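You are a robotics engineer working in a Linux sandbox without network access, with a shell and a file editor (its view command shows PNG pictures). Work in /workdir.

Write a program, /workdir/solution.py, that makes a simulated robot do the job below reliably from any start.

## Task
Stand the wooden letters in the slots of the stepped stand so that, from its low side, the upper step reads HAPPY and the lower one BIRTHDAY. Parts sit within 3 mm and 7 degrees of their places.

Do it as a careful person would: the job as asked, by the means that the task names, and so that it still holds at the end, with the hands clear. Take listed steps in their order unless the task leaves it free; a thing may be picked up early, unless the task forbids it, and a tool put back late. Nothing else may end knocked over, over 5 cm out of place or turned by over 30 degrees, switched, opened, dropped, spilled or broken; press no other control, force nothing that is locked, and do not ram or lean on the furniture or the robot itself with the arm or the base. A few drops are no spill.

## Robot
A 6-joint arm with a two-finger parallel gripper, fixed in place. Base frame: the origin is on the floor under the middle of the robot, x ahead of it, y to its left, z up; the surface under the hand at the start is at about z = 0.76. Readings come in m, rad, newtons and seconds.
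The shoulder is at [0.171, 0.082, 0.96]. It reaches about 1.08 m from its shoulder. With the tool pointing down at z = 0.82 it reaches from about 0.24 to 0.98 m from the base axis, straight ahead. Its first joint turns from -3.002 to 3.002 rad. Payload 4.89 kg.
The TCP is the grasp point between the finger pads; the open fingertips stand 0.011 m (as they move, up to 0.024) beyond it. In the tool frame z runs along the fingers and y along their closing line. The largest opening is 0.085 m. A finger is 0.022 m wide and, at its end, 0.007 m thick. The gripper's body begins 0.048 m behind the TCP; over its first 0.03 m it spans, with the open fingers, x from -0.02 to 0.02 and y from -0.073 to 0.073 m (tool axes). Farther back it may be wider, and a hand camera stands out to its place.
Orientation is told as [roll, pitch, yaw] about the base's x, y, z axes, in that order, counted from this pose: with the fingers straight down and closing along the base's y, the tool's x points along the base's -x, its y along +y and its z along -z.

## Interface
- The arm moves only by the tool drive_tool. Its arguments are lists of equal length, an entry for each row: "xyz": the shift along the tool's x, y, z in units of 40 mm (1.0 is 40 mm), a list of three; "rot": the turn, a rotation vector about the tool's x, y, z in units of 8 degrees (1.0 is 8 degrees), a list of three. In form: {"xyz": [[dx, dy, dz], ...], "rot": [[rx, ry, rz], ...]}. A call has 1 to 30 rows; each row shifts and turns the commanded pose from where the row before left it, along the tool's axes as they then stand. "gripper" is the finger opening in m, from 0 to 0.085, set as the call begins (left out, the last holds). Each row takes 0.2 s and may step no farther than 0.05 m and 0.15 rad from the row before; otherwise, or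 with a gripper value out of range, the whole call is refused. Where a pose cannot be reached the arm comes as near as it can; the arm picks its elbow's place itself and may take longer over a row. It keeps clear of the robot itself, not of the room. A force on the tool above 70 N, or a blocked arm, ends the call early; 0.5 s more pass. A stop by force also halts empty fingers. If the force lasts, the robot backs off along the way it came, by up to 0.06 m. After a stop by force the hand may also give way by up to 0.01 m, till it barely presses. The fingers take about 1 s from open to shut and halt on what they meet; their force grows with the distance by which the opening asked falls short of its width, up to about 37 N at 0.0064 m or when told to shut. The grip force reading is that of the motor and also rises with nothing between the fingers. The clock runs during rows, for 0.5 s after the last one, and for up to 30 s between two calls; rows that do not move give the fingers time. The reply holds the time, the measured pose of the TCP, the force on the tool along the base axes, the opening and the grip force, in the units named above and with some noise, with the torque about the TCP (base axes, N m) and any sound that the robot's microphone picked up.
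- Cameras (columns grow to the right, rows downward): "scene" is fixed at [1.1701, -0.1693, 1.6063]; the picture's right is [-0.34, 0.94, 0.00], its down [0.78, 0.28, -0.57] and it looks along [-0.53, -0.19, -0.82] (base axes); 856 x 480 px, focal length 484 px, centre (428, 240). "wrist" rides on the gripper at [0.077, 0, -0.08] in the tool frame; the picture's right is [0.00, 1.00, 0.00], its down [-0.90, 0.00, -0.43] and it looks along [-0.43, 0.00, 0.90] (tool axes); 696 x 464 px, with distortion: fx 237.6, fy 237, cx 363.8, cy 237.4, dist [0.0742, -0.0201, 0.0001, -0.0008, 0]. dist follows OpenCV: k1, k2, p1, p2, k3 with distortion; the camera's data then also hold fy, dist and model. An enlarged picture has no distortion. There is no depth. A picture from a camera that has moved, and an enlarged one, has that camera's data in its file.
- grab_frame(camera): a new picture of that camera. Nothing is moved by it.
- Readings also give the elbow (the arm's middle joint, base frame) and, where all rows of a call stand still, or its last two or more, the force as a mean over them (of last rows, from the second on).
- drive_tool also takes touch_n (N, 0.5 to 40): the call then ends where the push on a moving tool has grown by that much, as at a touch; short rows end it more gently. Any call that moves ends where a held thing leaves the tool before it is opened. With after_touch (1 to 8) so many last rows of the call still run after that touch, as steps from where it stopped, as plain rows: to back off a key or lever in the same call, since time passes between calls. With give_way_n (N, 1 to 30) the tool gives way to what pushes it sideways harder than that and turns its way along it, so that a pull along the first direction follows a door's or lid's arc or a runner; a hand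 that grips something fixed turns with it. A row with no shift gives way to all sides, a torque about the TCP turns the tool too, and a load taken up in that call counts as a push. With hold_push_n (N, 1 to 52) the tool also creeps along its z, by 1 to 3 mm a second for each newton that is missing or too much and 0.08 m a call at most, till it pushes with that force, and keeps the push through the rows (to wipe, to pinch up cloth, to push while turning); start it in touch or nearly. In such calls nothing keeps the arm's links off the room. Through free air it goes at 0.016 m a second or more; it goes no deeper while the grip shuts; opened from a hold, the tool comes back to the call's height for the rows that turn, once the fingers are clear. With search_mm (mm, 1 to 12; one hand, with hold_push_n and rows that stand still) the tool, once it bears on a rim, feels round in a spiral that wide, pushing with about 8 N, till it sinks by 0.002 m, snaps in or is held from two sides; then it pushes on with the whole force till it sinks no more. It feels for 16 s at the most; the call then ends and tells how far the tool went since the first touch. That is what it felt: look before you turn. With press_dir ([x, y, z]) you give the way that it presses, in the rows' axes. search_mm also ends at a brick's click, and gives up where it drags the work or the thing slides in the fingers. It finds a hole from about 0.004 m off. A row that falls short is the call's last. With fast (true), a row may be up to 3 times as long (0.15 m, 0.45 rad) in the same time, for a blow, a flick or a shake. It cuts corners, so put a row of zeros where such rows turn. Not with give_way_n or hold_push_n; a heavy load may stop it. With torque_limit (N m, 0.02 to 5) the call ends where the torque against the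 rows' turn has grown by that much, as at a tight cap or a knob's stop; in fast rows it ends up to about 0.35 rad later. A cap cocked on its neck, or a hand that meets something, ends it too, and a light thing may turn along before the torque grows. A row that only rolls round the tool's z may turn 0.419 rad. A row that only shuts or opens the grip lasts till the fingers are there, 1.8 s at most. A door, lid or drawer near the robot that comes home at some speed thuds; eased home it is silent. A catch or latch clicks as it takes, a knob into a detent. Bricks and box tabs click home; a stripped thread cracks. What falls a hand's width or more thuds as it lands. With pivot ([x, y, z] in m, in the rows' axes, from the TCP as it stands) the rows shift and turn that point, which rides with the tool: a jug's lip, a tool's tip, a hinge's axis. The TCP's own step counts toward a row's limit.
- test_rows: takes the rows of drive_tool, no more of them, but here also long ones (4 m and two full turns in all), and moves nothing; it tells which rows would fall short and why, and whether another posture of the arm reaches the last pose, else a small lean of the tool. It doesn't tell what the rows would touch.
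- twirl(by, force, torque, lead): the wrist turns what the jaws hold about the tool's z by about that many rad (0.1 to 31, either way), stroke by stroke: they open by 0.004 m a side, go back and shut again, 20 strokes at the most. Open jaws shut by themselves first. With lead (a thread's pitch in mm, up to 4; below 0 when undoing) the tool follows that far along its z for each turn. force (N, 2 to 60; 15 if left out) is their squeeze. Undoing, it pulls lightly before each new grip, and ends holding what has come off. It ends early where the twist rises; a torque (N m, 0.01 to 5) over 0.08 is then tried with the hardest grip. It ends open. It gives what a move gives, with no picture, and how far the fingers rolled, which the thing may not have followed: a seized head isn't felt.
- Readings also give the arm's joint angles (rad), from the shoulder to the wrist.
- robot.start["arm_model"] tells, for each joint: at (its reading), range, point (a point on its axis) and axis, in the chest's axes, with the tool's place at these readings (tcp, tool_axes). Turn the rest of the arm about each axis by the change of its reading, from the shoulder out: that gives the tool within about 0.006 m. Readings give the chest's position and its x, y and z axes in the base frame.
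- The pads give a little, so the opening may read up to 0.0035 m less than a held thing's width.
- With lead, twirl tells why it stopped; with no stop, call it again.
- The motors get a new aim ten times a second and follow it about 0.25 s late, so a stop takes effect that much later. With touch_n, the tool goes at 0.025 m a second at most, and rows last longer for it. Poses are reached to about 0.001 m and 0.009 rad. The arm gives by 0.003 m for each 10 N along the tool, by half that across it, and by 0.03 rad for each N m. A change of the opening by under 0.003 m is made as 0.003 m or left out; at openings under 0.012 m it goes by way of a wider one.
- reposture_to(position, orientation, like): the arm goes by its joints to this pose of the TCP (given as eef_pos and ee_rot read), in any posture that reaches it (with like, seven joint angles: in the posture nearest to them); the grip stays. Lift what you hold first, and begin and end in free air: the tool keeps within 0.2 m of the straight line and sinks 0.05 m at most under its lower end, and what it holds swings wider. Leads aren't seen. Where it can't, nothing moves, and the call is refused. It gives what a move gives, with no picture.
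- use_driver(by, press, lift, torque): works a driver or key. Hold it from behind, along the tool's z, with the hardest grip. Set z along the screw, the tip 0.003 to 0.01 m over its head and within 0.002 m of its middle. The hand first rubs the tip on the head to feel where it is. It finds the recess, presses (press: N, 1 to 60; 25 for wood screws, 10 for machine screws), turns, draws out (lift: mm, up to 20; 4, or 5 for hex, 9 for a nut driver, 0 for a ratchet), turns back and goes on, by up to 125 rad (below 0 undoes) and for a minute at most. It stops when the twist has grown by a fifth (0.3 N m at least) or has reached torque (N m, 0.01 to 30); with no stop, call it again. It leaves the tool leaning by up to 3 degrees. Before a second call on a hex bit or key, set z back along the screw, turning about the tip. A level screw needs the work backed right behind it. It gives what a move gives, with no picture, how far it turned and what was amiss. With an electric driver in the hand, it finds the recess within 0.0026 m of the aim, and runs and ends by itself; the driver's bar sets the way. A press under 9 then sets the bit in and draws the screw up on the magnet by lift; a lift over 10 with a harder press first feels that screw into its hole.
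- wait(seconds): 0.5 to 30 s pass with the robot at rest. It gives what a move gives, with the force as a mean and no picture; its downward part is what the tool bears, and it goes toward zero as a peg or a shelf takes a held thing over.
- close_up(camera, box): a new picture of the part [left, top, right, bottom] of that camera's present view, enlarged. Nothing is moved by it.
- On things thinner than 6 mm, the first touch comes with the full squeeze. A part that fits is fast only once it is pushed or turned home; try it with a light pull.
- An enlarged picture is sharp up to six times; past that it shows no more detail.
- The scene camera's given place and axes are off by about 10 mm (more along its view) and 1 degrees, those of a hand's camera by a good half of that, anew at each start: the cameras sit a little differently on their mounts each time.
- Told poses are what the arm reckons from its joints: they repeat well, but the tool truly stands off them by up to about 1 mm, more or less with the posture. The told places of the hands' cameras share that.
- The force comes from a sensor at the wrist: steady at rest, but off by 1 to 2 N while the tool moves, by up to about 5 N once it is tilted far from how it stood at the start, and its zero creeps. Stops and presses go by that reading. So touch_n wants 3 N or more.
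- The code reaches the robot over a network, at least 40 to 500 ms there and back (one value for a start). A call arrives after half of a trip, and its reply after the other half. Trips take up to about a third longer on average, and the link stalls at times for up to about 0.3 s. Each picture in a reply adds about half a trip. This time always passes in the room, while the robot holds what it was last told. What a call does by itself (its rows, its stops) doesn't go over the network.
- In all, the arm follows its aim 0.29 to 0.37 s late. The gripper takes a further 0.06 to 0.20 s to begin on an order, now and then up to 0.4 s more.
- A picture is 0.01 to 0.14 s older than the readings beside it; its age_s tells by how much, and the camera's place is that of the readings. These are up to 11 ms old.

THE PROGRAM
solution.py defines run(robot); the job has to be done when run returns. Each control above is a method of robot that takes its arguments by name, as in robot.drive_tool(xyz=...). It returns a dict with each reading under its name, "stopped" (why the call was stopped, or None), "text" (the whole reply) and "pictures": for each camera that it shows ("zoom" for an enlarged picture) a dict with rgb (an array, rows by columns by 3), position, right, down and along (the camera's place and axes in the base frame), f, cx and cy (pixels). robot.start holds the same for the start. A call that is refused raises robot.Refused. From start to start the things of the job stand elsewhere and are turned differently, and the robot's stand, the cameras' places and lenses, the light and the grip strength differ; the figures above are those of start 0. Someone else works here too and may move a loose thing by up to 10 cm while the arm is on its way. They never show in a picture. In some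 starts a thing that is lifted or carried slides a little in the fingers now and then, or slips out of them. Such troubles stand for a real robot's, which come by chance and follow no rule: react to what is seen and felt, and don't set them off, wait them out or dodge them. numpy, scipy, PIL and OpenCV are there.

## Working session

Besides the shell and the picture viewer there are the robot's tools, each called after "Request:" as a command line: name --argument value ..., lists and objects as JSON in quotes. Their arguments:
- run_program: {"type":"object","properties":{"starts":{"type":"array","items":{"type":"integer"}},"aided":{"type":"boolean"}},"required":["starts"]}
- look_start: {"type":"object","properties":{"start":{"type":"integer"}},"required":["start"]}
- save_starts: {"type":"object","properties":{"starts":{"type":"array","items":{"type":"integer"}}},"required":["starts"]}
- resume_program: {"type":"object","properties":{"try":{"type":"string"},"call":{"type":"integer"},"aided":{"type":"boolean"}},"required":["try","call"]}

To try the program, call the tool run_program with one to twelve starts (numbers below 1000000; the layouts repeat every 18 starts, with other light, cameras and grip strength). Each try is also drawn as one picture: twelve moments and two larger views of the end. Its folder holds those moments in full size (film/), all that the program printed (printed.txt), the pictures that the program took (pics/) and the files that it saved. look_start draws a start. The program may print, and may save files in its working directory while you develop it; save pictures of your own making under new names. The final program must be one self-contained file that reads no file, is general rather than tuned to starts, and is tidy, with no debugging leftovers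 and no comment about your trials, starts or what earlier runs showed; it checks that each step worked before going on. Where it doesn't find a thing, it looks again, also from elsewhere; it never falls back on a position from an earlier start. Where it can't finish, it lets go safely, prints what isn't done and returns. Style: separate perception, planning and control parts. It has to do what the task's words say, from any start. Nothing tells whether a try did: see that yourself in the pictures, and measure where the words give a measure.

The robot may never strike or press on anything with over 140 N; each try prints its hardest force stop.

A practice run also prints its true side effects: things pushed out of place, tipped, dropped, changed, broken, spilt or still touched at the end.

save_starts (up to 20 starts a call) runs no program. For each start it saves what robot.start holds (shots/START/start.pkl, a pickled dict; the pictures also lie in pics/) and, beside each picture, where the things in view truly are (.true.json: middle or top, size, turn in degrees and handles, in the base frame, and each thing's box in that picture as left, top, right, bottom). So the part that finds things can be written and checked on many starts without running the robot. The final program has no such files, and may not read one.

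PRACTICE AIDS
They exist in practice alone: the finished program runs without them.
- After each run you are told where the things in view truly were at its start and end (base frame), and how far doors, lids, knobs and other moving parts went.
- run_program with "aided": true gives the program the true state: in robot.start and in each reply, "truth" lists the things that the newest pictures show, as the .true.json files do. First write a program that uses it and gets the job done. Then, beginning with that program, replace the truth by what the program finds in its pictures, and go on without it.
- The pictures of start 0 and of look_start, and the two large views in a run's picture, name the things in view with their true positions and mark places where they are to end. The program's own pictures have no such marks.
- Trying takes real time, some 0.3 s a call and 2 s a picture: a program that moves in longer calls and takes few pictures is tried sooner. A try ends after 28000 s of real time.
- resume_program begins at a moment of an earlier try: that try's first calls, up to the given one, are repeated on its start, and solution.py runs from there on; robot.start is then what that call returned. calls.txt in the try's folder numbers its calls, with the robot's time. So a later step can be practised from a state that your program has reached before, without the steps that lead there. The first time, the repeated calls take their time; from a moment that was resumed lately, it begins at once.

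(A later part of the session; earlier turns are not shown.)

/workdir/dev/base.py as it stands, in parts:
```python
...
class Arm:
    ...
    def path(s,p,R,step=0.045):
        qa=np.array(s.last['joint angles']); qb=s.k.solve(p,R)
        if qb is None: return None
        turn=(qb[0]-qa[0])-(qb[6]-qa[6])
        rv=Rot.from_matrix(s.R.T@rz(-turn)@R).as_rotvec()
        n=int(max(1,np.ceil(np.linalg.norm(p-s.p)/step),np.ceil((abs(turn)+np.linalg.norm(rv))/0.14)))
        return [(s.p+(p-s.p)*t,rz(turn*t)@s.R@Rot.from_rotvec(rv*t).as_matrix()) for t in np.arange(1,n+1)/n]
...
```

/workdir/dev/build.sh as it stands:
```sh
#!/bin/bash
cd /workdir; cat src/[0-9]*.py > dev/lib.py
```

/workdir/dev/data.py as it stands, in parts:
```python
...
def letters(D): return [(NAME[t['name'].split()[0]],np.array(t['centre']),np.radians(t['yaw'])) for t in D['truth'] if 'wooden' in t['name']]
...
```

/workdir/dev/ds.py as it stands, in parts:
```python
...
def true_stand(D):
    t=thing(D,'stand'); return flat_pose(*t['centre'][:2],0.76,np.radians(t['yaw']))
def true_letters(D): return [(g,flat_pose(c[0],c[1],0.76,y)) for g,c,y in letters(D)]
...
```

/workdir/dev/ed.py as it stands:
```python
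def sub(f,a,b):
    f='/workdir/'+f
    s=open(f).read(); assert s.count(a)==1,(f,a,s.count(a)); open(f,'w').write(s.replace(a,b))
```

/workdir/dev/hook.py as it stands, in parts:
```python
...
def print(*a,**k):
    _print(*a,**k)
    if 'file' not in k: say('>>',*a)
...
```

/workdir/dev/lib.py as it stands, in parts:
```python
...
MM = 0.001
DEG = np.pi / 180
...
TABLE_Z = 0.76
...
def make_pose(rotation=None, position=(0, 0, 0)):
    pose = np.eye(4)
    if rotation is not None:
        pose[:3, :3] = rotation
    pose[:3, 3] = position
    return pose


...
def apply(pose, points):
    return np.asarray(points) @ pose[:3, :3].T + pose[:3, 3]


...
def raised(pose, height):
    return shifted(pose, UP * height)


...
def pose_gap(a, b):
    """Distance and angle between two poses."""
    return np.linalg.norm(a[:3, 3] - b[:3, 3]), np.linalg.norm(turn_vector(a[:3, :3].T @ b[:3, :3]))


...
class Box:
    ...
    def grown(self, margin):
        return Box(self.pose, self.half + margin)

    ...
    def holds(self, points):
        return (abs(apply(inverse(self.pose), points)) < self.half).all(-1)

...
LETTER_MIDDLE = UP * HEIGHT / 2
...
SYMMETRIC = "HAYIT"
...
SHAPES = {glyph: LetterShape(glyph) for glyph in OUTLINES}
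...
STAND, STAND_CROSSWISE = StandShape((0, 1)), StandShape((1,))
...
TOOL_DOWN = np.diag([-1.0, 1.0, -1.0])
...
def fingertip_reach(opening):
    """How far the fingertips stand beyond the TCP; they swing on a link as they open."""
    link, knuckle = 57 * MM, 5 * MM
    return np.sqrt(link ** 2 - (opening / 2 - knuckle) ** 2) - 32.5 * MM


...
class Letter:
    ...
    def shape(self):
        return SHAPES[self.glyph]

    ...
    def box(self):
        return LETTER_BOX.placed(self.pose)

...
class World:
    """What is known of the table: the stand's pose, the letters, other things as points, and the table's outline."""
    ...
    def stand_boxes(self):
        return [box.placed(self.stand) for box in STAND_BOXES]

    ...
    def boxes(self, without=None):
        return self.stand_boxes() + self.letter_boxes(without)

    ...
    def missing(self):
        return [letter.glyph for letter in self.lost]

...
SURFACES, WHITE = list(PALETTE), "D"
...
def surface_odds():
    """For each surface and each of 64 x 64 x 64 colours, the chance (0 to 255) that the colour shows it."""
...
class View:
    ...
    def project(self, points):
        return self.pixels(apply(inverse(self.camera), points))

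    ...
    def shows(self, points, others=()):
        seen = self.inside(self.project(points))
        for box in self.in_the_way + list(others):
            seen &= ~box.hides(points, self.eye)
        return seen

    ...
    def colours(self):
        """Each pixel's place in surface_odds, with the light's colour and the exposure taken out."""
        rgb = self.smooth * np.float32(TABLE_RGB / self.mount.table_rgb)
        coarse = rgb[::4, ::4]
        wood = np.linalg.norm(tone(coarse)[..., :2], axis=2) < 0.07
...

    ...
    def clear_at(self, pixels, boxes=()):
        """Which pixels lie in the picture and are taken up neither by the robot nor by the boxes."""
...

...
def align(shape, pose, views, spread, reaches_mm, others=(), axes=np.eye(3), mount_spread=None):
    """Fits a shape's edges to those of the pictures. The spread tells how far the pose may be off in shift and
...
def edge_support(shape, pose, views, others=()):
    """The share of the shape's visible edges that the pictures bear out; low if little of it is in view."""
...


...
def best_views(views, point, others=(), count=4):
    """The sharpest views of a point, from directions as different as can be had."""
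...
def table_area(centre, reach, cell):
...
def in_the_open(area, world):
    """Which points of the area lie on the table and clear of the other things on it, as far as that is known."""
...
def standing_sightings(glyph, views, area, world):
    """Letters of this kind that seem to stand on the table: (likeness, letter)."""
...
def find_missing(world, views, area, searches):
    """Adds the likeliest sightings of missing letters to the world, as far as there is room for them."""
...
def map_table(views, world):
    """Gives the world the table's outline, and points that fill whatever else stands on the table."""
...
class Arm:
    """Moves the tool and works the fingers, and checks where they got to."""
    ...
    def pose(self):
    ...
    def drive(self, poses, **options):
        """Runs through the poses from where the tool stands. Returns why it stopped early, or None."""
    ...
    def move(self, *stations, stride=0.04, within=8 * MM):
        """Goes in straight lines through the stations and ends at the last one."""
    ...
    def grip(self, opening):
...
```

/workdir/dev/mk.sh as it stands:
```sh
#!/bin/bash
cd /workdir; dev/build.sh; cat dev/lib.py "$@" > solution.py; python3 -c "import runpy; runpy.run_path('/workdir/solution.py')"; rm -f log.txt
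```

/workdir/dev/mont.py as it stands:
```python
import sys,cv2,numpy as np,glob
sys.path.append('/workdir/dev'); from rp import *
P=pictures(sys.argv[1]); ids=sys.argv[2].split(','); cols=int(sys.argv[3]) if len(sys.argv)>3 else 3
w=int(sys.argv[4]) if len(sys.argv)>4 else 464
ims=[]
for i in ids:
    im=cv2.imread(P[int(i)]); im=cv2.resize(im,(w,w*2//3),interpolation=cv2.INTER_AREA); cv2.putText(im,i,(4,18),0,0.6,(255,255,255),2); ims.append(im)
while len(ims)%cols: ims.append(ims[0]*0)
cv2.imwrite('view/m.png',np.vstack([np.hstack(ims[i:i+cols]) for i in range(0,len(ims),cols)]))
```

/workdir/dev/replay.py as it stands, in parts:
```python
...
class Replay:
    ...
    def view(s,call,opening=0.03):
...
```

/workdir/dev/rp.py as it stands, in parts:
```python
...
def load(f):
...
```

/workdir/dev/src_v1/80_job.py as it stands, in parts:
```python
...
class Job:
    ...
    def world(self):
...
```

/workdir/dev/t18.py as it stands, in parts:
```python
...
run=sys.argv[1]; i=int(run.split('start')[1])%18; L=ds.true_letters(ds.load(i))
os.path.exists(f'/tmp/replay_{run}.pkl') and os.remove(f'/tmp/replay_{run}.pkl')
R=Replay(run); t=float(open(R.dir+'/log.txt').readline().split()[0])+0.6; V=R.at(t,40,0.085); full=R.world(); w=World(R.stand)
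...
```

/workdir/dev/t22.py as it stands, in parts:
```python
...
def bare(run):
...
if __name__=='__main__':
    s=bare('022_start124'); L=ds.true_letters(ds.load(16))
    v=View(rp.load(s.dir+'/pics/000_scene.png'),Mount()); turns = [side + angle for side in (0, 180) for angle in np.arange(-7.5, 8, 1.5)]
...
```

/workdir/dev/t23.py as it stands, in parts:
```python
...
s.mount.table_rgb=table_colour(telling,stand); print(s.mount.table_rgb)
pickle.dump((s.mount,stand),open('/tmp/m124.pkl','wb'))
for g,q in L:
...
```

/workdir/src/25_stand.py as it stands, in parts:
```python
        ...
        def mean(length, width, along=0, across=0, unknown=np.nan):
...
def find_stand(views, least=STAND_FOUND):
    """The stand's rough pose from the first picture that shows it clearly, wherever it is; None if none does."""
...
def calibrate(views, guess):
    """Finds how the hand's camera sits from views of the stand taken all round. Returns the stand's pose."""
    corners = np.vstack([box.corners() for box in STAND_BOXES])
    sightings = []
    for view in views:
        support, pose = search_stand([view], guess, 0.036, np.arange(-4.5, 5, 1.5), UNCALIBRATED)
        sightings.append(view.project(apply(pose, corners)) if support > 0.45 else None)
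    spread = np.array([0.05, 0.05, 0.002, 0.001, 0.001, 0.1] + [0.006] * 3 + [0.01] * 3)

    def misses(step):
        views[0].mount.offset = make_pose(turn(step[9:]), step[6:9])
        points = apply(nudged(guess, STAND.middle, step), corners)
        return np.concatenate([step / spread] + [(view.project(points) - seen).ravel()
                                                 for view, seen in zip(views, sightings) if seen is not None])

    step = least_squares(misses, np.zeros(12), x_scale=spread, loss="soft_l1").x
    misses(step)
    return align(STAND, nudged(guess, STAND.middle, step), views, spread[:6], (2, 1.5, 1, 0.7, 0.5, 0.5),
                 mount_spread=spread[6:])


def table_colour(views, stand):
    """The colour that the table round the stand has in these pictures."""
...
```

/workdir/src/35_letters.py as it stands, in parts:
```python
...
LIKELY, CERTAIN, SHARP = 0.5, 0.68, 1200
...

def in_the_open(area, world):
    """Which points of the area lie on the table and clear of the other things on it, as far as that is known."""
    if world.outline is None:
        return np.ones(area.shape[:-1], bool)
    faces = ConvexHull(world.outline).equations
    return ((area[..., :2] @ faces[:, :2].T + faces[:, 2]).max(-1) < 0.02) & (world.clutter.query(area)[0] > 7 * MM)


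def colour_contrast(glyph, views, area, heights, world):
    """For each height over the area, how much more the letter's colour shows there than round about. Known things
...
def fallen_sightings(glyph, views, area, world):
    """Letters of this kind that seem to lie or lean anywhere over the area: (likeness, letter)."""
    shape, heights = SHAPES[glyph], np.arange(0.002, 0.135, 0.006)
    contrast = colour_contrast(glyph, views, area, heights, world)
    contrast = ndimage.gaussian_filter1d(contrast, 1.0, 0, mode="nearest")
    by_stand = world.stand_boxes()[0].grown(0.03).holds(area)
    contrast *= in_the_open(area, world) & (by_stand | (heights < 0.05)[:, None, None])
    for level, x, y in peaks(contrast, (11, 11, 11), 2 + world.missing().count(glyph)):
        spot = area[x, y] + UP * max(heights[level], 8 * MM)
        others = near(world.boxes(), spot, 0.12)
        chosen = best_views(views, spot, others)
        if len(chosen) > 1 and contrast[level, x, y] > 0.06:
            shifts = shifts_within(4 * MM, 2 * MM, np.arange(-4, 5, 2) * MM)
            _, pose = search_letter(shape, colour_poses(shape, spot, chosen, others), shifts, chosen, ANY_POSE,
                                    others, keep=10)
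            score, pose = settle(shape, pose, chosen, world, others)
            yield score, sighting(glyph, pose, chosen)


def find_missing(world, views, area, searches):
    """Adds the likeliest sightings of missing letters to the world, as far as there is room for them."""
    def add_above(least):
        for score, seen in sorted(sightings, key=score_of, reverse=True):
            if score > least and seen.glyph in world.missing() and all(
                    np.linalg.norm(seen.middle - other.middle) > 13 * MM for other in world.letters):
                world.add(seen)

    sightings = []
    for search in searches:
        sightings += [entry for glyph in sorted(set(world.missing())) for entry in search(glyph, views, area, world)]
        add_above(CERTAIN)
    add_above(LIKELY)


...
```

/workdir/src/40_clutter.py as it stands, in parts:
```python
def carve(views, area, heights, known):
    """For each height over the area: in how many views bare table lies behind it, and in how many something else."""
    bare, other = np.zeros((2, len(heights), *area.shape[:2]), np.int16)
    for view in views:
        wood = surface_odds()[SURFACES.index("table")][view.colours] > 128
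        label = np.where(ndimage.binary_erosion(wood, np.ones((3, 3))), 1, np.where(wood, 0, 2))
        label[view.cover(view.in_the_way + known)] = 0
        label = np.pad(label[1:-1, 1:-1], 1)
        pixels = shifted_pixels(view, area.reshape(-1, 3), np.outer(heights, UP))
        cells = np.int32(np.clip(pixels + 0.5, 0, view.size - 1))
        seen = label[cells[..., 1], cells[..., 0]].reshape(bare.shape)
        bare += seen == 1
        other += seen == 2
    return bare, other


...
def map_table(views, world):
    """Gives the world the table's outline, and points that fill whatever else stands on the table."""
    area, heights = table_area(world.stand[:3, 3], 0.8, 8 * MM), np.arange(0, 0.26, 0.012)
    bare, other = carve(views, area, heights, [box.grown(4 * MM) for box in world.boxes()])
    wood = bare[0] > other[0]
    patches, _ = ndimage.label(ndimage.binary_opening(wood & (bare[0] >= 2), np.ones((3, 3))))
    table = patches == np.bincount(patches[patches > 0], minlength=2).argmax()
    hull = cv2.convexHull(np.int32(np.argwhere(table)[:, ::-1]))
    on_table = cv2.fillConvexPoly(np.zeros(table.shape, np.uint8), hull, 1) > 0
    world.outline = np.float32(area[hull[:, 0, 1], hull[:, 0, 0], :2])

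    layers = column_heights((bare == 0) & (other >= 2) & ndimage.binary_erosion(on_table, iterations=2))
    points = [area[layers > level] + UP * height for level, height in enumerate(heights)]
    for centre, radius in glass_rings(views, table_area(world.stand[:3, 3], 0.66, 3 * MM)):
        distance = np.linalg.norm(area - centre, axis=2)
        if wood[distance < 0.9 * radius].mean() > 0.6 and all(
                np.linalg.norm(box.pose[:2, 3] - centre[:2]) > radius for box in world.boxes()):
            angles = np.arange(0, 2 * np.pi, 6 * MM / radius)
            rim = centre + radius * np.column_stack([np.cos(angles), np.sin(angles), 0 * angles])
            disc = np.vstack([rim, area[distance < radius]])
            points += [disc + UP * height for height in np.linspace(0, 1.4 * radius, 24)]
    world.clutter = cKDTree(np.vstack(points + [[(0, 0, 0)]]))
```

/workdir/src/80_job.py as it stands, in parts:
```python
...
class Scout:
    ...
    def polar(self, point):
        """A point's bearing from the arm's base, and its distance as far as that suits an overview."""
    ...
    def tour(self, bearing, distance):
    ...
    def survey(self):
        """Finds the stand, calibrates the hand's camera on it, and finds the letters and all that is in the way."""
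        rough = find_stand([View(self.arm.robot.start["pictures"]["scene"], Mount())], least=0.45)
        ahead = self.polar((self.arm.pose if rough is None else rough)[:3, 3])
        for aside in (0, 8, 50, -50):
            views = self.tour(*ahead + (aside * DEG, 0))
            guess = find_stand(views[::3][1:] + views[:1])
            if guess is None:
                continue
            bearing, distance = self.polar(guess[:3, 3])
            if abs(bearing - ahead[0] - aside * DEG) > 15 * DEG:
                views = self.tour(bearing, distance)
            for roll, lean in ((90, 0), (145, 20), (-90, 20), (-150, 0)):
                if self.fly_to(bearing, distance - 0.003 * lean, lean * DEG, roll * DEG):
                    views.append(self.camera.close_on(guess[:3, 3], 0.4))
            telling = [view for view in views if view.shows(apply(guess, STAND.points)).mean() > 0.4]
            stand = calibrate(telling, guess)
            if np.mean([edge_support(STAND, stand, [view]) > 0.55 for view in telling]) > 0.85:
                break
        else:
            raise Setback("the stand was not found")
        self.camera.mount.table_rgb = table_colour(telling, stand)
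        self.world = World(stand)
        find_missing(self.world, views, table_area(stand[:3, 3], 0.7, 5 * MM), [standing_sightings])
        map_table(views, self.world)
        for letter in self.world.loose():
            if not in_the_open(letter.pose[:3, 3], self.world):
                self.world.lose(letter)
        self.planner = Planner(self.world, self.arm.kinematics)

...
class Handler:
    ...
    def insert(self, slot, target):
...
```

```bash
cd /workdir/dev; export OMP_NUM_THREADS=1; cat > t24.py <<'E'
from t22 import *
s=bare('022_start124'); L=ds.true_letters(ds.load(16))
s.mount,stand=pickle.load(open('/tmp/m124.pkl','rb'))
V=[s.view(c,0.085) for c in s.files if 66<=c<=105]; w=World(stand); S=[]
def rec(*a):
    out=list(standing_sightings(*a)); S.extend(out); return out
def good(l): return any(g==l.glyph and pose_gap(q,l.pose)[0]<0.006 and (pose_gap(q,l.pose)[1]<0.1 or g in SYMMETRIC and pose_gap(q,l.pose)[1]>3.04) for g,q in L)
find_missing(w,V,table_area(stand[:3,3],0.7,5*MM),[rec]); map_table(V,w)
print('missing',w.missing(),[(l.glyph,round(sc*100),good(l)) for sc,l in S if sc>0.3])
print([(l.glyph,round(w.clutter.query(l.pose[:3,3])[0]*1000),bool(in_the_open(l.pose[:3,3],w))) for l in w.letters])
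im=np.full((800,800,3),255,np.uint8); px=lambda p:tuple(np.int32((np.array(p[:2])-stand[:2,3])*500+400)[::-1].tolist())
for p in w.clutter.data[np.argsort(w.clutter.data[:,2])]: cv2.circle(im,px(p),2,(int(200-(p[2]-.76)*800),)*3,-1)
cv2.polylines(im,[np.int32([px(p) for p in w.outline])],True,(255,0,0))
for g,q in L: cv2.putText(im,g,px(q[:3,3]),0,.5,(0,0,255),1); cv2.circle(im,px(q[:3,3]),3,(0,0,255),-1)
ims=[im[:,::-1][:,::-1]]
def lab(v):
    cols=np.uint8([(0,0,160),(0,220,255),(255,0,0),(0,160,0),(0,110,255),(200,200,0),(200,150,255),(200,0,160),(255,255,255),(90,120,150),(0,0,0)])
    o=surface_odds()[:,v.colours]; a=cols[o.argmax(0)]; a[o.max(0)<100]=(128,255,128); return cv2.resize(a,(600,400))
cv2.imwrite('../view/a.png',np.hstack([im,np.vstack([lab(v) for v in V if v.call in (74,86)])]))
E
python3 t24.py
```

```text
missing [] [('A', 71, True), ('A', 76, True), ('A', 32, False), ('A', 32, False), ('B', 76, True), ('D', 60, True), ('H', 75, True), ('H', 78, True), ('H', 39, False), ('H', 37, False), ('I', 78, True), ('P', 74, True), ('P', 75, True), ('R', 73, True), ('T', 73, True), ('Y', 73, True), ('Y', 78, True)]
[('I', 448, False), ('H', 501, False), ('Y', 331, False), ('A', 485, False), ('B', 83, True), ('H', 108, True), ('P', 109, True), ('P', 197, True), ('Y', 247, True), ('T', 190, True), ('R', 287, False), ('A', 332, False), ('D', 228, True)]
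```

View /workdir/view/a.png

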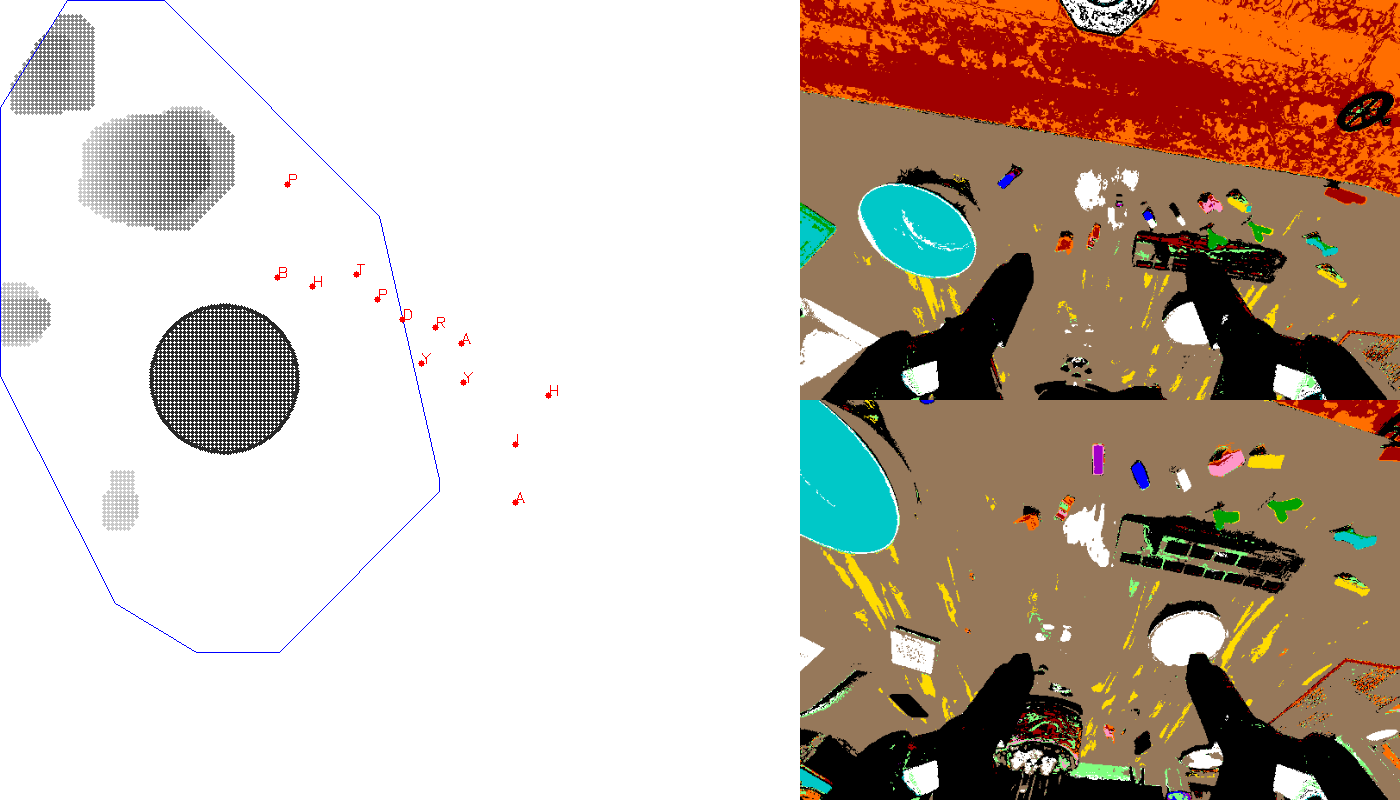

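```bash
cd /workdir; python3 dev/mont.py 022_start124 256,260,267,270,273,276,298,305,308,317,325,331 3 464; grep -h calibrated runs/01[4-9]*/log.txt runs/020*/log.txt | awk '{print $(NF-4)}' | tr '\n' ' '
```

```text
0.7587] 0.7587] 0.7593] 0.7591] 0.7596] 0.7577] 0.7571] 0.7591] 0.7582] 0.7588] 0.7578] 0.7582] 0.7588] 0.7582] 0.7591] 0.7584] 0.7586] 0.7589] ] 0.7582] 0.7594] 0.7593] 0.7589] 0.7589] 0.7588] 0.7599] 0.7598] 0.7591] 0.7596] 0.7587] 0.7594] 0.7586] ] 0.7585] 0.7573] 0.7582] 0.7597] 
```

View /workdir/view/m.png

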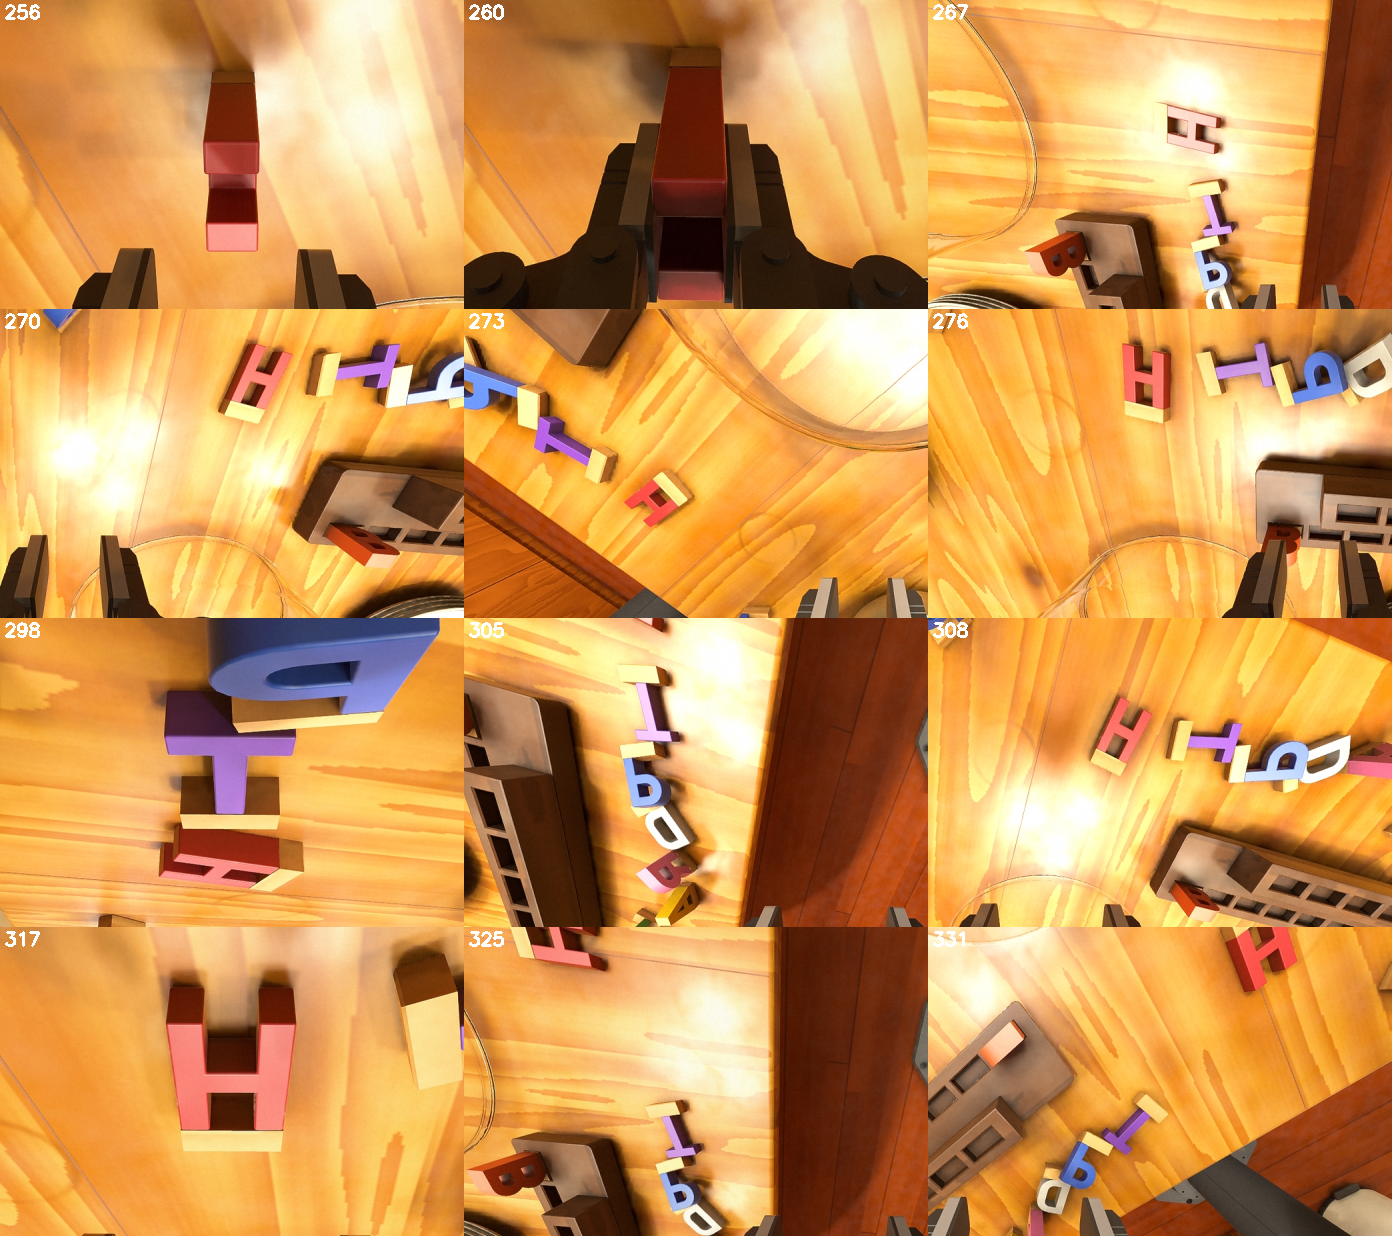

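```bash
cd /workdir/dev; export OMP_NUM_THREADS=1; cat > t25.py <<'E'
from t22 import *
s=bare('022_start124'); s.mount,stand=pickle.load(open('/tmp/m124.pkl','rb'))
V=[s.view(c,0.085) for c in s.files if 66<=c<=105]
p=np.array([[1.025,-0.403,0.76],[1.025,-0.403,0.785],[1.06,-0.403,0.77],[1.0,-0.44,0.77]]); k=SURFACES.index('table')
for v in V:
    px=v.project(p); ok=v.clear_at(px)
    if ok.any():
        c=np.int32(px+.5).clip(0,v.size-1); code=v.colours[c[:,1],c[:,0]]
        print(v.call,ok,surface_odds()[k][code],[bytes(np.uint8(np.array([q//4096,q//64%64,q%64])*4+2)).hex() for q in code],[bytes(np.uint8(r)).hex() for r in v.smooth[c[:,1],c[:,0]]])
E
python3 t25.py
```

```text
74 [ True  True False  True] [47 49 62 47] ['c2b29e', 'c2b29a', 'a2927e', 'c2b29e'] ['fcf9e3', 'fcf9e2', 'd2cbb6', 'fefce4']
82 [False False False  True] [47 47 47 47] ['c2b29e', 'c2b29e', 'c2b29e', 'c2b29e'] ['fefde6', 'fefee7', 'fefee6', 'fefee6']
84 [False False False  True] [98 51 98 51] ['c2ae92', 'c2b292', 'c2ae92', 'c2b292'] ['fdf9d6', 'fefbd8', 'fefbd9', 'fefcd6']
86 [ True  True  True  True] [49 49 49 49] ['c2b29a', 'c2b29a', 'c2b29a', 'c2b29a'] ['fcf9e2', 'fbf9e2', 'fcf9e2', 'fcf9e1']
90 [ True  True  True  True] [49 49 97 49] ['c2b29a', 'c2b29a', 'c2ae9a', 'c2b29a'] ['fdfbe2', 'fdfce2', 'fcf9e1', 'fdfce2']
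98 [ True  True  True  True] [ 87 135 140 140] ['cab68e', 'ceb68e', 'ceb692', 'ceb692'] ['fdf5c7', 'fef6c9', 'fef8cb', 'fef6ca']
103 [ True  True  True  True] [144 144 144 144] ['cab292', 'cab292', 'cab292', 'cab292'] ['f1e7c3', 'f3e9c4', 'f1e8c2', 'f1e8c3']
105 [False False False  True] [140 180 184 184] ['ceb692', 'd2b692', 'd2b696', 'd2b696'] ['f4e7c1', 'f5e8c2', 'f6eac4', 'f6eac4']
```

```bash
cd /workdir && python3 - <<'E'
import sys; sys.path.insert(0,'dev')
from ed import sub
f='src/40_clutter.py'
sub(f,'''    """For each height over the area: in how many views bare table lies behind it, and in how many something else."""
''','''    """For each height over the area: in how many views bare table lies behind it, and in how many something else.
    Where a picture is burnt out, pale things look like wood, so it does not count as bare."""
''')
sub(f,'''        label = np.where(ndimage.binary_erosion(wood, np.ones((3, 3))), 1, np.where(wood, 0, 2))
''','''        surely = ndimage.binary_erosion(wood & (view.smooth[..., 1] < 225), np.ones((3, 3)))
        label = np.where(surely, 1, np.where(wood, 0, 2))
''')
sub(f,'''    patches, _ = ndimage.label(ndimage.binary_opening(wood & (bare[0] >= 2), np.ones((3, 3))))
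    table = patches == np.bincount(patches[patches > 0], minlength=2).argmax()
    hull = cv2.convexHull(np.int32(np.argwhere(table)[:, ::-1]))
''','''    # The table is the bare wood that hangs together with the stand, if need be by way of the letters.
    bridges = np.any([box.grown(0.04).holds(area) for box in world.boxes()], 0)
    seen = ndimage.binary_opening(wood & (bare[0] >= 2), np.ones((3, 3)))
    patches, _ = ndimage.label(seen | bridges)
    table = (patches == patches[len(area) // 2, len(area) // 2]) & (seen | world.stand_boxes()[0].grown(MM).holds(area))
    hull = cv2.convexHull(np.int32(np.argwhere(table)[:, ::-1]))
''')
f='src/35_letters.py'
sub(f,'''def in_the_open(area, world):
    """Which points of the area lie on the table and clear of the other things on it, as far as that is known."""
    if world.outline is None:
        return np.ones(area.shape[:-1], bool)
    faces = ConvexHull(world.outline).equations
    return ((area[..., :2] @ faces[:, :2].T + faces[:, 2]).max(-1) < 0.02) & (world.clutter.query(area)[0] > 7 * MM)
''','''def in_the_open(area, world):
    """Which points of the area are clear of the other things on the table, as far as those are known."""
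    return world.clutter is None or world.clutter.query(area)[0] > 7 * MM


def within_table(area, world):
    faces = ConvexHull(world.outline).equations
    return (area[..., :2] @ faces[:, :2].T + faces[:, 2]).max(-1) < 0.04
''')
sub(f,'''    contrast *= in_the_open(area, world) & (by_stand''','''    contrast *= in_the_open(area, world) & within_table(area, world) & (by_stand''')
sub(f,'''    """Adds the likeliest sightings of missing letters to the world, as far as there is room for them."""
''','''    """Adds the likeliest sightings of missing letters to the world, as far as there is room for them. Each find
    may explain what another letter leans on or is hidden by, so the search goes on while it finds any."""
''')
sub(f,'''    sightings = []
    for search in searches:
        sightings += [entry for glyph in sorted(set(world.missing())) for entry in search(glyph, views, area, world)]
        add_above(CERTAIN)
    add_above(LIKELY)
''','''    lost_before = np.inf
    while len(world.lost) < lost_before:
        lost_before, sightings = len(world.lost), []
        for search in searches:
            for glyph in sorted(set(world.missing())):
                sightings += search(glyph, views, area, world)
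            add_above(CERTAIN)
        add_above(LIKELY)
''')
f='src/25_stand.py'
sub(f,'''[0.05, 0.05, 0.002, 0.001, 0.001, 0.1]''','''[0.05, 0.05, 0.0005, 0.001, 0.001, 0.1]''')
f='src/80_job.py'
sub(f,'''least=0.45)
        ahead = self.polar((self.arm.pose if rough is None else rough)[:3, 3])
        for aside in (0, 8, 50, -50):
            views = self.tour(*ahead + (aside * DEG, 0))
''','''least=0.35)
        leads = [(rough, 0), (rough, 8), (self.arm.pose, 0), (self.arm.pose, -45), (self.arm.pose, 45)]
        for ahead in [self.polar(pose[:3, 3]) + (aside * DEG, 0) for pose, aside in leads if pose is not None]:
            views = self.tour(*ahead)
''')
sub(f,'''abs(bearing - ahead[0] - aside * DEG) > 15 * DEG''','''abs(bearing - ahead[0]) > 15 * DEG''')
E
dev/build.sh; awk 'length>120{print FILENAME": "FNR}' src/*.py; cd dev; export OMP_NUM_THREADS=1; cat data.py | head -40; cat > t26.py <<'E'
from t22 import *
for run in sys.argv[1:]:
    i=int(run.split('start')[1])%18; D=ds.load(i); L=ds.true_letters(D); s=bare(run); calls=sorted(s.files)
    if os.path.exists(s.dir+'/log.txt'):
        t=float(open(s.dir+'/log.txt').readline().split()[0])+0.6; calls=[c for c in calls if s.times[c]<=t]
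    else: calls=[c for c in calls if 66<=c<=105] if run.endswith('124') else calls[:28]
    V=[s.view(c,0.085) for c in calls]
    guess=find_stand(V[:24:3][1:]+V[:1]); telling=[v for v in V if v.shows(apply(guess,STAND.points)).mean()>0.4]
    stand=calibrate(telling,guess); s.mount.table_rgb=table_colour(telling,stand); w=World(stand)
    def err(l): return min([pose_gap(q,l.pose)[0] for g,q in L if g==l.glyph and (pose_gap(q,l.pose)[1]<0.1 or g in SYMMETRIC and pose_gap(q,l.pose)[1]>3.04)]+[1])
    find_missing(w,V,table_area(stand[:3,3],0.7,5*MM),[standing_sightings]); map_table(V,w)
    pickle.dump((s.mount.offset,s.mount.table_rgb,stand,[(l.glyph,l.pose) for l in w.letters],w.clutter.data,w.outline),open(f'/tmp/replay_{run}.pkl','wb'))
    pl=[t for t in D['truth'] if 'plate' in t['name']] if 'truth' in D else []
    print(run,i,'z',round(stand[2,3],4),'sup',round(np.mean([edge_support(STAND,stand,[v]) for v in telling]),3),'rgb',np.int32(s.mount.table_rgb).tolist(),'missing',w.missing(),'bad',[l.glyph for l in w.letters if err(l)>0.006],
      'edge',round(min(cv2.pointPolygonTest(w.outline,tuple(q[:2,3]),True) for g,q in L)*1000),'area',round(cv2.contourArea(w.outline),2),'room',round(min(w.clutter.query(l.pose[:3,3])[0] for l in w.letters)*1000),'plate',[round(w.clutter.query(t['centre'])[0]*1000) for t in pl[:1]],'n',len(w.clutter.data),flush=True)
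E
python3 t26.py 022_start124
```

```text
import pickle,glob,numpy as np
def load(i):
    D=pickle.load(open(glob.glob(f'/workdir/runs/00[56]_start{i}/data.pkl')[0],'rb'))
    D['start']=pickle.load(open(f'/workdir/shots/{i}/start.pkl','rb')); return D
NAME=dict(red='H',yellow='A',blue='P',green='Y',orange='B',teal='I',pink='R',purple='T',white='D')
def letters(D): return [(NAME[t['name'].split()[0]],np.array(t['centre']),np.radians(t['yaw'])) for t in D['truth'] if 'wooden' in t['name']]
def thing(D,w):
    r=[t for t in D['truth'] if w in t['name']]; return r[0] if r else None
022_start124 16 z 0.7575 sup 0.855 rgb [245, 175, 86] missing [] bad [] edge 16 area 1.31 room 83 plate [6] n 46960
```

```bash
cd /workdir/dev; export OMP_NUM_THREADS=1; cat > t27.py <<'E'
from t22 import *
for run in sys.argv[1:]:
    i=int(run.split('start')[1])%18; D=ds.load(i); L=ds.true_letters(D); s=bare(run); calls=sorted(s.files)
    if os.path.exists(s.dir+'/log.txt'):
        t=float(open(s.dir+'/log.txt').readline().split()[0])+0.6; calls=[c for c in calls if s.times[c]<=t]
    else: calls=[c for c in calls if 66<=c<=105] if run.endswith('124') else calls[:28]
    V=[s.view(c,0.085) for c in calls]
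    guess=find_stand(V[:24:3][1:]+V[:1]); telling=[v for v in V if v.shows(apply(guess,STAND.points)).mean()>0.4]
    stand=calibrate(telling,guess); base=s.mount.offset.copy()
    for name,zs in (('free',None),('fixed',1e-6)):
        if zs:
            stand[2,3]=TABLE_Z; stand=align(STAND,stand,telling,[0.05,0.05,zs,1e-5,1e-5,0.1],(2,1.5,1,.7,.5,.5),mount_spread=[0.006]*3+[0.01]*3)
        E=[]
        for g,q in L:
            ch=best_views(V,apply(q,LETTER_MIDDLE),count=6); p=align(SHAPES[g],q,ch,[.02,.02,.02,.002,.002,.3],(2.5,2,1.5,1,.7,.5)); E.append(p[:3,3]-q[:3,3])
        print(run,name,'z',round(stand[2,3],4),'tilt',np.round(stand[2,:2]*1000,1),'stand err',np.round((stand[:2,3]-ds.true_stand(D)[:2,3])*1000,1),'sup',round(np.mean([edge_support(STAND,stand,[v]) for v in telling]),3),'letters',np.round(np.median(E,0)*1000,1),np.round(np.std(E,0)*1000,1),'mount',np.round(s.mount.offset[:3,3]*1000,1),flush=True)
E
(python3 t27.py 022_start124 022_start115 022_start120 015_start47 > /tmp/a.txt 2>&1 & python3 t27.py 022_start121 022_start122 022_start118 020_start104 > /tmp/b.txt 2>&1; wait); cat /tmp/a.txt /tmp/b.txt
```

```text
022_start124 free z 0.7575 tilt [0.1 0.1] stand err [-0.1 -1.1] sup 0.855 letters [-0.3 -1.  -2.6] [0.5 0.2 0.1] mount [ 1.9 -2.9 -0.8]
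022_start124 fixed z 0.76 tilt [0.1 0.1] stand err [-0.4 -1. ] sup 0.814 letters [-0.6 -0.9 -0.1] [0.4 0.2 0.2] mount [ 2.2 -1.1 -2.9]
022_start115 free z 0.7578 tilt [-0.6 -1.3] stand err [0.3 0.8] sup 0.808 letters [ 0.4  1.2 -1.9] [0.4 0.3 0.2] mount [-2.3  2.3  2.2]
022_start115 fixed z 0.76 tilt [-0.6 -1.3] stand err [0. 1.] sup 0.787 letters [0.2 1.2 0.1] [0.5 0.3 0.2] mount [-2.2  3.4  0.6]
022_start120 free z 0.7581 tilt [-0.  -0.2] stand err [-0.1  0.4] sup 0.824 letters [-0.3 -0.1 -1.3] [0.4 0.4 0.2] mount [ -1.5   1.6 -14.7]
022_start120 fixed z 0.76 tilt [-0.  -0.2] stand err [-0.4  0.5] sup 0.806 letters [-0.4 -0.1  0.5] [0.3 0.4 0.2] mount [ -1.4   2.8 -16.1]
015_start47 free z 0.758 tilt [ 0.8 -1. ] stand err [ 1.  -0.4] sup 0.745 letters [ 0.5 -0.3 -1.8] [0.5 0.2 0.2] mount [ 2.2 -3.6 -6.3]
015_start47 fixed z 0.76 tilt [ 0.8 -1. ] stand err [ 0.8 -0.3] sup 0.732 letters [ 0.7 -0.3  0. ] [0.4 0.2 0.5] mount [ 2.4 -2.1 -7.8]
022_start121 free z 0.7583 tilt [-1.1 -0.9] stand err [0.1 1.1] sup 0.86 letters [-0.4  0.9 -1.6] [0.3 0.2 0.2] mount [ 2.  -2.7 -7.7]
022_start121 fixed z 0.76 tilt [-1.1 -0.9] stand err [-0.2  1.2] sup 0.842 letters [-0.5  1.   0.1] [0.4 0.2 0.3] mount [ 2.1 -1.6 -9.1]
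022_start122 free z 0.7589 tilt [-1.3 -1.2] stand err [0.8 0.4] sup 0.813 letters [ 1.2  0.3 -1. ] [0.3 0.3 0.2] mount [4.9 2.1 6.2]
022_start122 fixed z 0.76 tilt [-1.3 -1.2] stand err [0.6 0.4] sup 0.804 letters [1.1 0.3 0.2] [0.3 0.4 0.2] mount [5.  2.8 5.3]
022_start118 free z 0.7593 tilt [-1.1 -0.5] stand err [ 0.1 -1.1] sup 0.839 letters [ 0.6 -0.8 -1. ] [0.5 0.4 0.2] mount [ 0.1 -2.3 -3.8]
022_start118 fixed z 0.76 tilt [-1.1 -0.5] stand err [ 0.  -1.1] sup 0.836 letters [ 0.6 -0.8 -0.3] [0.5 0.4 0.2] mount [ 0.2 -1.9 -4.3]
020_start104 free z 0.7574 tilt [ 0.1 -0.2] stand err [-0.4 -0.5] sup 0.849 letters [-0.3 -0.3 -2.2] [0.3 0.6 0.3] mount [-1.5 -2.9 -4.6]
020_start104 fixed z 0.76 tilt [ 0.1 -0.2] stand err [-0.8 -0.4] sup 0.819 letters [-0.4 -0.1  0.4] [0.4 0.7 0.3] mount [-1.2 -1.4 -6.6]
```

```bash
cd /workdir; cat > dev/touch.py <<'E'


def run(robot):
    arm=Arm(robot); spot=SPOTS[np.argmin([np.linalg.norm(np.array(robot.start['truth'][0]['centre'][:2])-s[0]) for s in SPOTS])][1]
    st=[t for t in robot.start['truth'] if 'stand' in t['name']][0]['centre']
    spot=SPOTS[np.argmin([np.linalg.norm(np.array(st[:2])-s[0]) for s in SPOTS])][1]
    arm.grip(0.015)
    arm.move(make_pose(TOOL_DOWN,(*spot,1.0))); arm.move(make_pose(TOOL_DOWN,(*spot,0.792)),within=MM)
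    arm.drive([arm.pose]*3); f0=arm.reading['force'][2]; out=[]
    for k in range(14):
        arm.drive([raised(arm.pose,-1.2*MM)]*4); f=arm.reading['force'][2]-f0
        out.append((round((arm.pose[2,3]-fingertip_reach(arm.opening))*1000,1),round(f,1)))
        if abs(f)>9: break
    print(out); arm.move(raised(arm.pose,0.1))
SPOTS=[((0.85,-0.285),(0.53,-0.44)),((0.672,-0.375),(0.88,-0.05)),((0.747,-0.304),(0.82,-0.06))]
E
dev/mk.sh dev/touch.py
```

```text
(no output)
```

Request:
run_program --starts '[124,118,104]' --aided true

```text
start 124: the program ran to its end; ended at 28 s after 15 calls; force stops 0; side effects: none; picture: runs/023_start124/film.png
truly, at the start (base frame, m): stepped letter stand middle [0.85, -0.285, 0.796], turned 46.0 degrees; red wooden letter middle [0.623, -0.462, 0.791], turned -66.0 degrees; yellow wooden letter middle [0.736, -0.163, 0.791], turned 62.0 degrees; blue wooden letter middle [0.419, -0.512, 0.791], turned -85.0 degrees; blue wooden letter middle [0.649, -0.332, 0.791], turned 179.0 degrees; green wooden letter middle [0.776, -0.244, 0.791], turned 81.0 degrees; orange wooden letter middle [0.604, -0.531, 0.791], turned 62.0 degrees; teal wooden letter middle [0.939, -0.056, 0.791], turned -103.0 degrees; pink wooden letter middle [0.704, -0.216, 0.791], turned 93.0 degrees; purple wooden letter middle [0.599, -0.373, 0.791], turned 145.0 degrees; red wooden letter middle [0.84, 0.01, 0.791], turned 53.0 degrees; white wooden letter middle [0.689, -0.281, 0.791], turned 2.0 degrees; yellow wooden letter middle [1.055, -0.055, 0.791], turned 65.0 degrees; green wooden letter middle [0.814, -0.159, 0.791], turned 114.0 degrees
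truly, at the end (base frame, m): stepped letter stand middle [0.85, -0.285, 0.796], turned 46.0 degrees; red wooden letter middle [0.623, -0.462, 0.791], turned -66.0 degrees; yellow wooden letter middle [0.736, -0.163, 0.791], turned 62.0 degrees; blue wooden letter middle [0.419, -0.512, 0.791], turned -85.0 degrees; blue wooden letter middle [0.649, -0.332, 0.791], turned 179.0 degrees; green wooden letter middle [0.776, -0.244, 0.791], turned 81.0 degrees; orange wooden letter middle [0.604, -0.531, 0.791], turned 62.0 degrees; pink wooden letter middle [0.704, -0.216, 0.791], turned 93.0 degrees; purple wooden letter middle [0.599, -0.373, 0.791], turned 145.0 degrees; red wooden letter middle [0.84, 0.01, 0.791], turned 53.0 degrees; white wooden letter middle [0.689, -0.281, 0.791], turned 2.0 degrees; green wooden letter middle [0.814, -0.159, 0.791], turned 114.0 degrees; blue washing bowl middle [0.396, -0.721, 0.801], turned -45.0 degrees; glass cake dome middle [0.806, -0.636, 0.862], turned -45.0 degrees
[(np.float64(766.5), 0.1), (np.float64(764.8), -0.5), (np.float64(763.8), 0.1), (np.float64(762.9), 0.3), (np.float64(761.9), 0.3), (np.float64(760.4), 0.4), (np.float64(759.3), 0.3), (np.float64(759.3), 2.6), (np.float64(759.3), 4.9), (np.float64(759.3), 9.6)]

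start 118: the program ran to its end; ended at 28 s after 16 calls; force stops 0; side effects: none; picture: runs/023_start118/film.png
truly, at the start (base frame, m): stepped letter stand middle [0.672, -0.375, 0.796], turned -135.0 degrees; red wooden letter middle [0.499, -0.329, 0.791], turned 51.0 degrees; yellow wooden letter middle [0.803, -0.093, 0.791], turned -26.0 degrees; blue wooden letter middle [0.502, -0.57, 0.791], turned 72.0 degrees; blue wooden letter middle [0.56, -0.344, 0.791], turned 135.0 degrees; green wooden letter middle [0.818, -0.184, 0.791], turned 23.0 degrees; orange wooden letter middle [0.395, -0.497, 0.791], turned 52.0 degrees; teal wooden letter middle [0.684, -0.175, 0.791], turned -55.0 degrees; pink wooden letter middle [0.537, -0.278, 0.791], turned -110.0 degrees; purple wooden letter middle [0.326, -0.546, 0.791], turned 74.0 degrees; red wooden letter middle [1.022, -0.065, 0.791], turned -74.0 degrees; white wooden letter middle [0.434, -0.537, 0.791], turned -25.0 degrees; yellow wooden letter middle [0.747, -0.145, 0.791], turned 56.0 degrees; green wooden letter middle [0.657, -0.237, 0.791], turned -5.0 degrees; glass cake dome middle [0.665, -0.707, 0.862], turned -45.0 degrees
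truly, at the end (base frame, m): stepped letter stand middle [0.672, -0.375, 0.796], turned -135.0 degrees; yellow wooden letter middle [0.803, -0.093, 0.791], turned -26.0 degrees; blue wooden letter middle [0.502, -0.57, 0.791], turned 72.0 degrees; green wooden letter middle [0.818, -0.184, 0.791], turned 23.0 degrees; red wooden letter middle [1.022, -0.065, 0.791], turned -74.0 degrees; white wooden letter middle [0.434, -0.537, 0.791], turned -25.0 degrees; yellow wooden letter middle [0.747, -0.145, 0.791], turned 56.0 degrees; side plate middle [0.884, -0.474, 0.789], turned -70.0 degrees; side plate middle [0.884, -0.474, 0.782], turned -43.0 degrees; side plate middle [0.884, -0.474, 0.776], turned -24.0 degrees; side plate middle [0.884, -0.474, 0.77], turned -68.0 degrees
[(np.float64(766.2), -0.8), (np.float64(765.3), -0.5), (np.float64(764.4), -1.1), (np.float64(762.8), -1.6), (np.float64(761.7), -1.3), (np.float64(760.8), 1.6), (np.float64(760.8), 3.5), (np.float64(760.8), 5.4), (np.float64(760.8), 7.4), (np.float64(760.8), 9.1)]

start 104: the program ran to its end; ended at 35 s after 16 calls; force stops 0; side effects: none; picture: runs/023_start104/film.png
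truly, at the start (base frame, m): stepped letter stand middle [0.747, -0.304, 0.796], turned -137.0 degrees; red wooden letter middle [0.464, -0.644, 0.791], turned 104.0 degrees; yellow wooden letter middle [0.922, 0.028, 0.791], turned -139.0 degrees; blue wooden letter middle [0.615, -0.203, 0.791], turned -132.0 degrees; blue wooden letter middle [0.373, -0.415, 0.791], turned -97.0 degrees; green wooden letter middle [1.002, -0.125, 0.791], turned 174.0 degrees; orange wooden letter middle [0.488, -0.366, 0.791], turned -97.0 degrees; teal wooden letter middle [0.953, -0.218, 0.791], turned -50.0 degrees; pink wooden letter middle [0.359, -0.527, 0.791], turned -73.0 degrees; purple wooden letter middle [0.422, -0.501, 0.791], turned 134.0 degrees; red wooden letter middle [0.73, -0.054, 0.791], turned 91.0 degrees; white wooden letter middle [0.542, -0.51, 0.791], turned -164.0 degrees; yellow wooden letter middle [1.063, -0.116, 0.791], turned -42.0 degrees; green wooden letter middle [0.599, -0.258, 0.791], turned -46.0 degrees; blue washing bowl middle [0.29, -0.756, 0.801], turned -45.0 degrees
truly, at the end (base frame, m): stepped letter stand middle [0.747, -0.304, 0.796], turned -137.0 degrees; red wooden letter middle [0.464, -0.644, 0.791], turned 104.0 degrees; yellow wooden letter middle [0.922, 0.028, 0.791], turned -139.0 degrees; blue wooden letter middle [0.615, -0.203, 0.791], turned -132.0 degrees; blue wooden letter middle [0.373, -0.415, 0.791], turned -97.0 degrees; green wooden letter middle [1.002, -0.125, 0.791], turned 174.0 degrees; orange wooden letter middle [0.488, -0.366, 0.791], turned -97.0 degrees; teal wooden letter middle [0.953, -0.218, 0.791], turned -50.0 degrees; pink wooden letter middle [0.359, -0.527, 0.791], turned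 -73.0 degrees; purple wooden letter middle [0.422, -0.501, 0.791], turned 134.0 degrees; red wooden letter middle [0.73, -0.054, 0.791], turned 91.0 degrees; white wooden letter middle [0.542, -0.51, 0.791], turned -164.0 degrees; yellow wooden letter middle [1.063, -0.116, 0.791], turned -42.0 degrees; green wooden letter middle [0.599, -0.258, 0.791], turned -46.0 degrees; side plate middle [0.919, -0.438, 0.789], turned -70.0 degrees; side plate middle [0.92, -0.438, 0.782], turned -43.0 degrees
[(np.float64(766.5), 0.0), (np.float64(765.5), 0.3), (np.float64(764.5), 0.4), (np.float64(763.0), 0.7), (np.float64(761.8), 0.6), (np.float64(761.1), 0.7), (np.float64(760.1), 1.5), (np.float64(760.0), 4.7), (np.float64(760.0), 7.0), (np.float64(760.0), 8.8), (np.float64(760.0), 10.9)]
```

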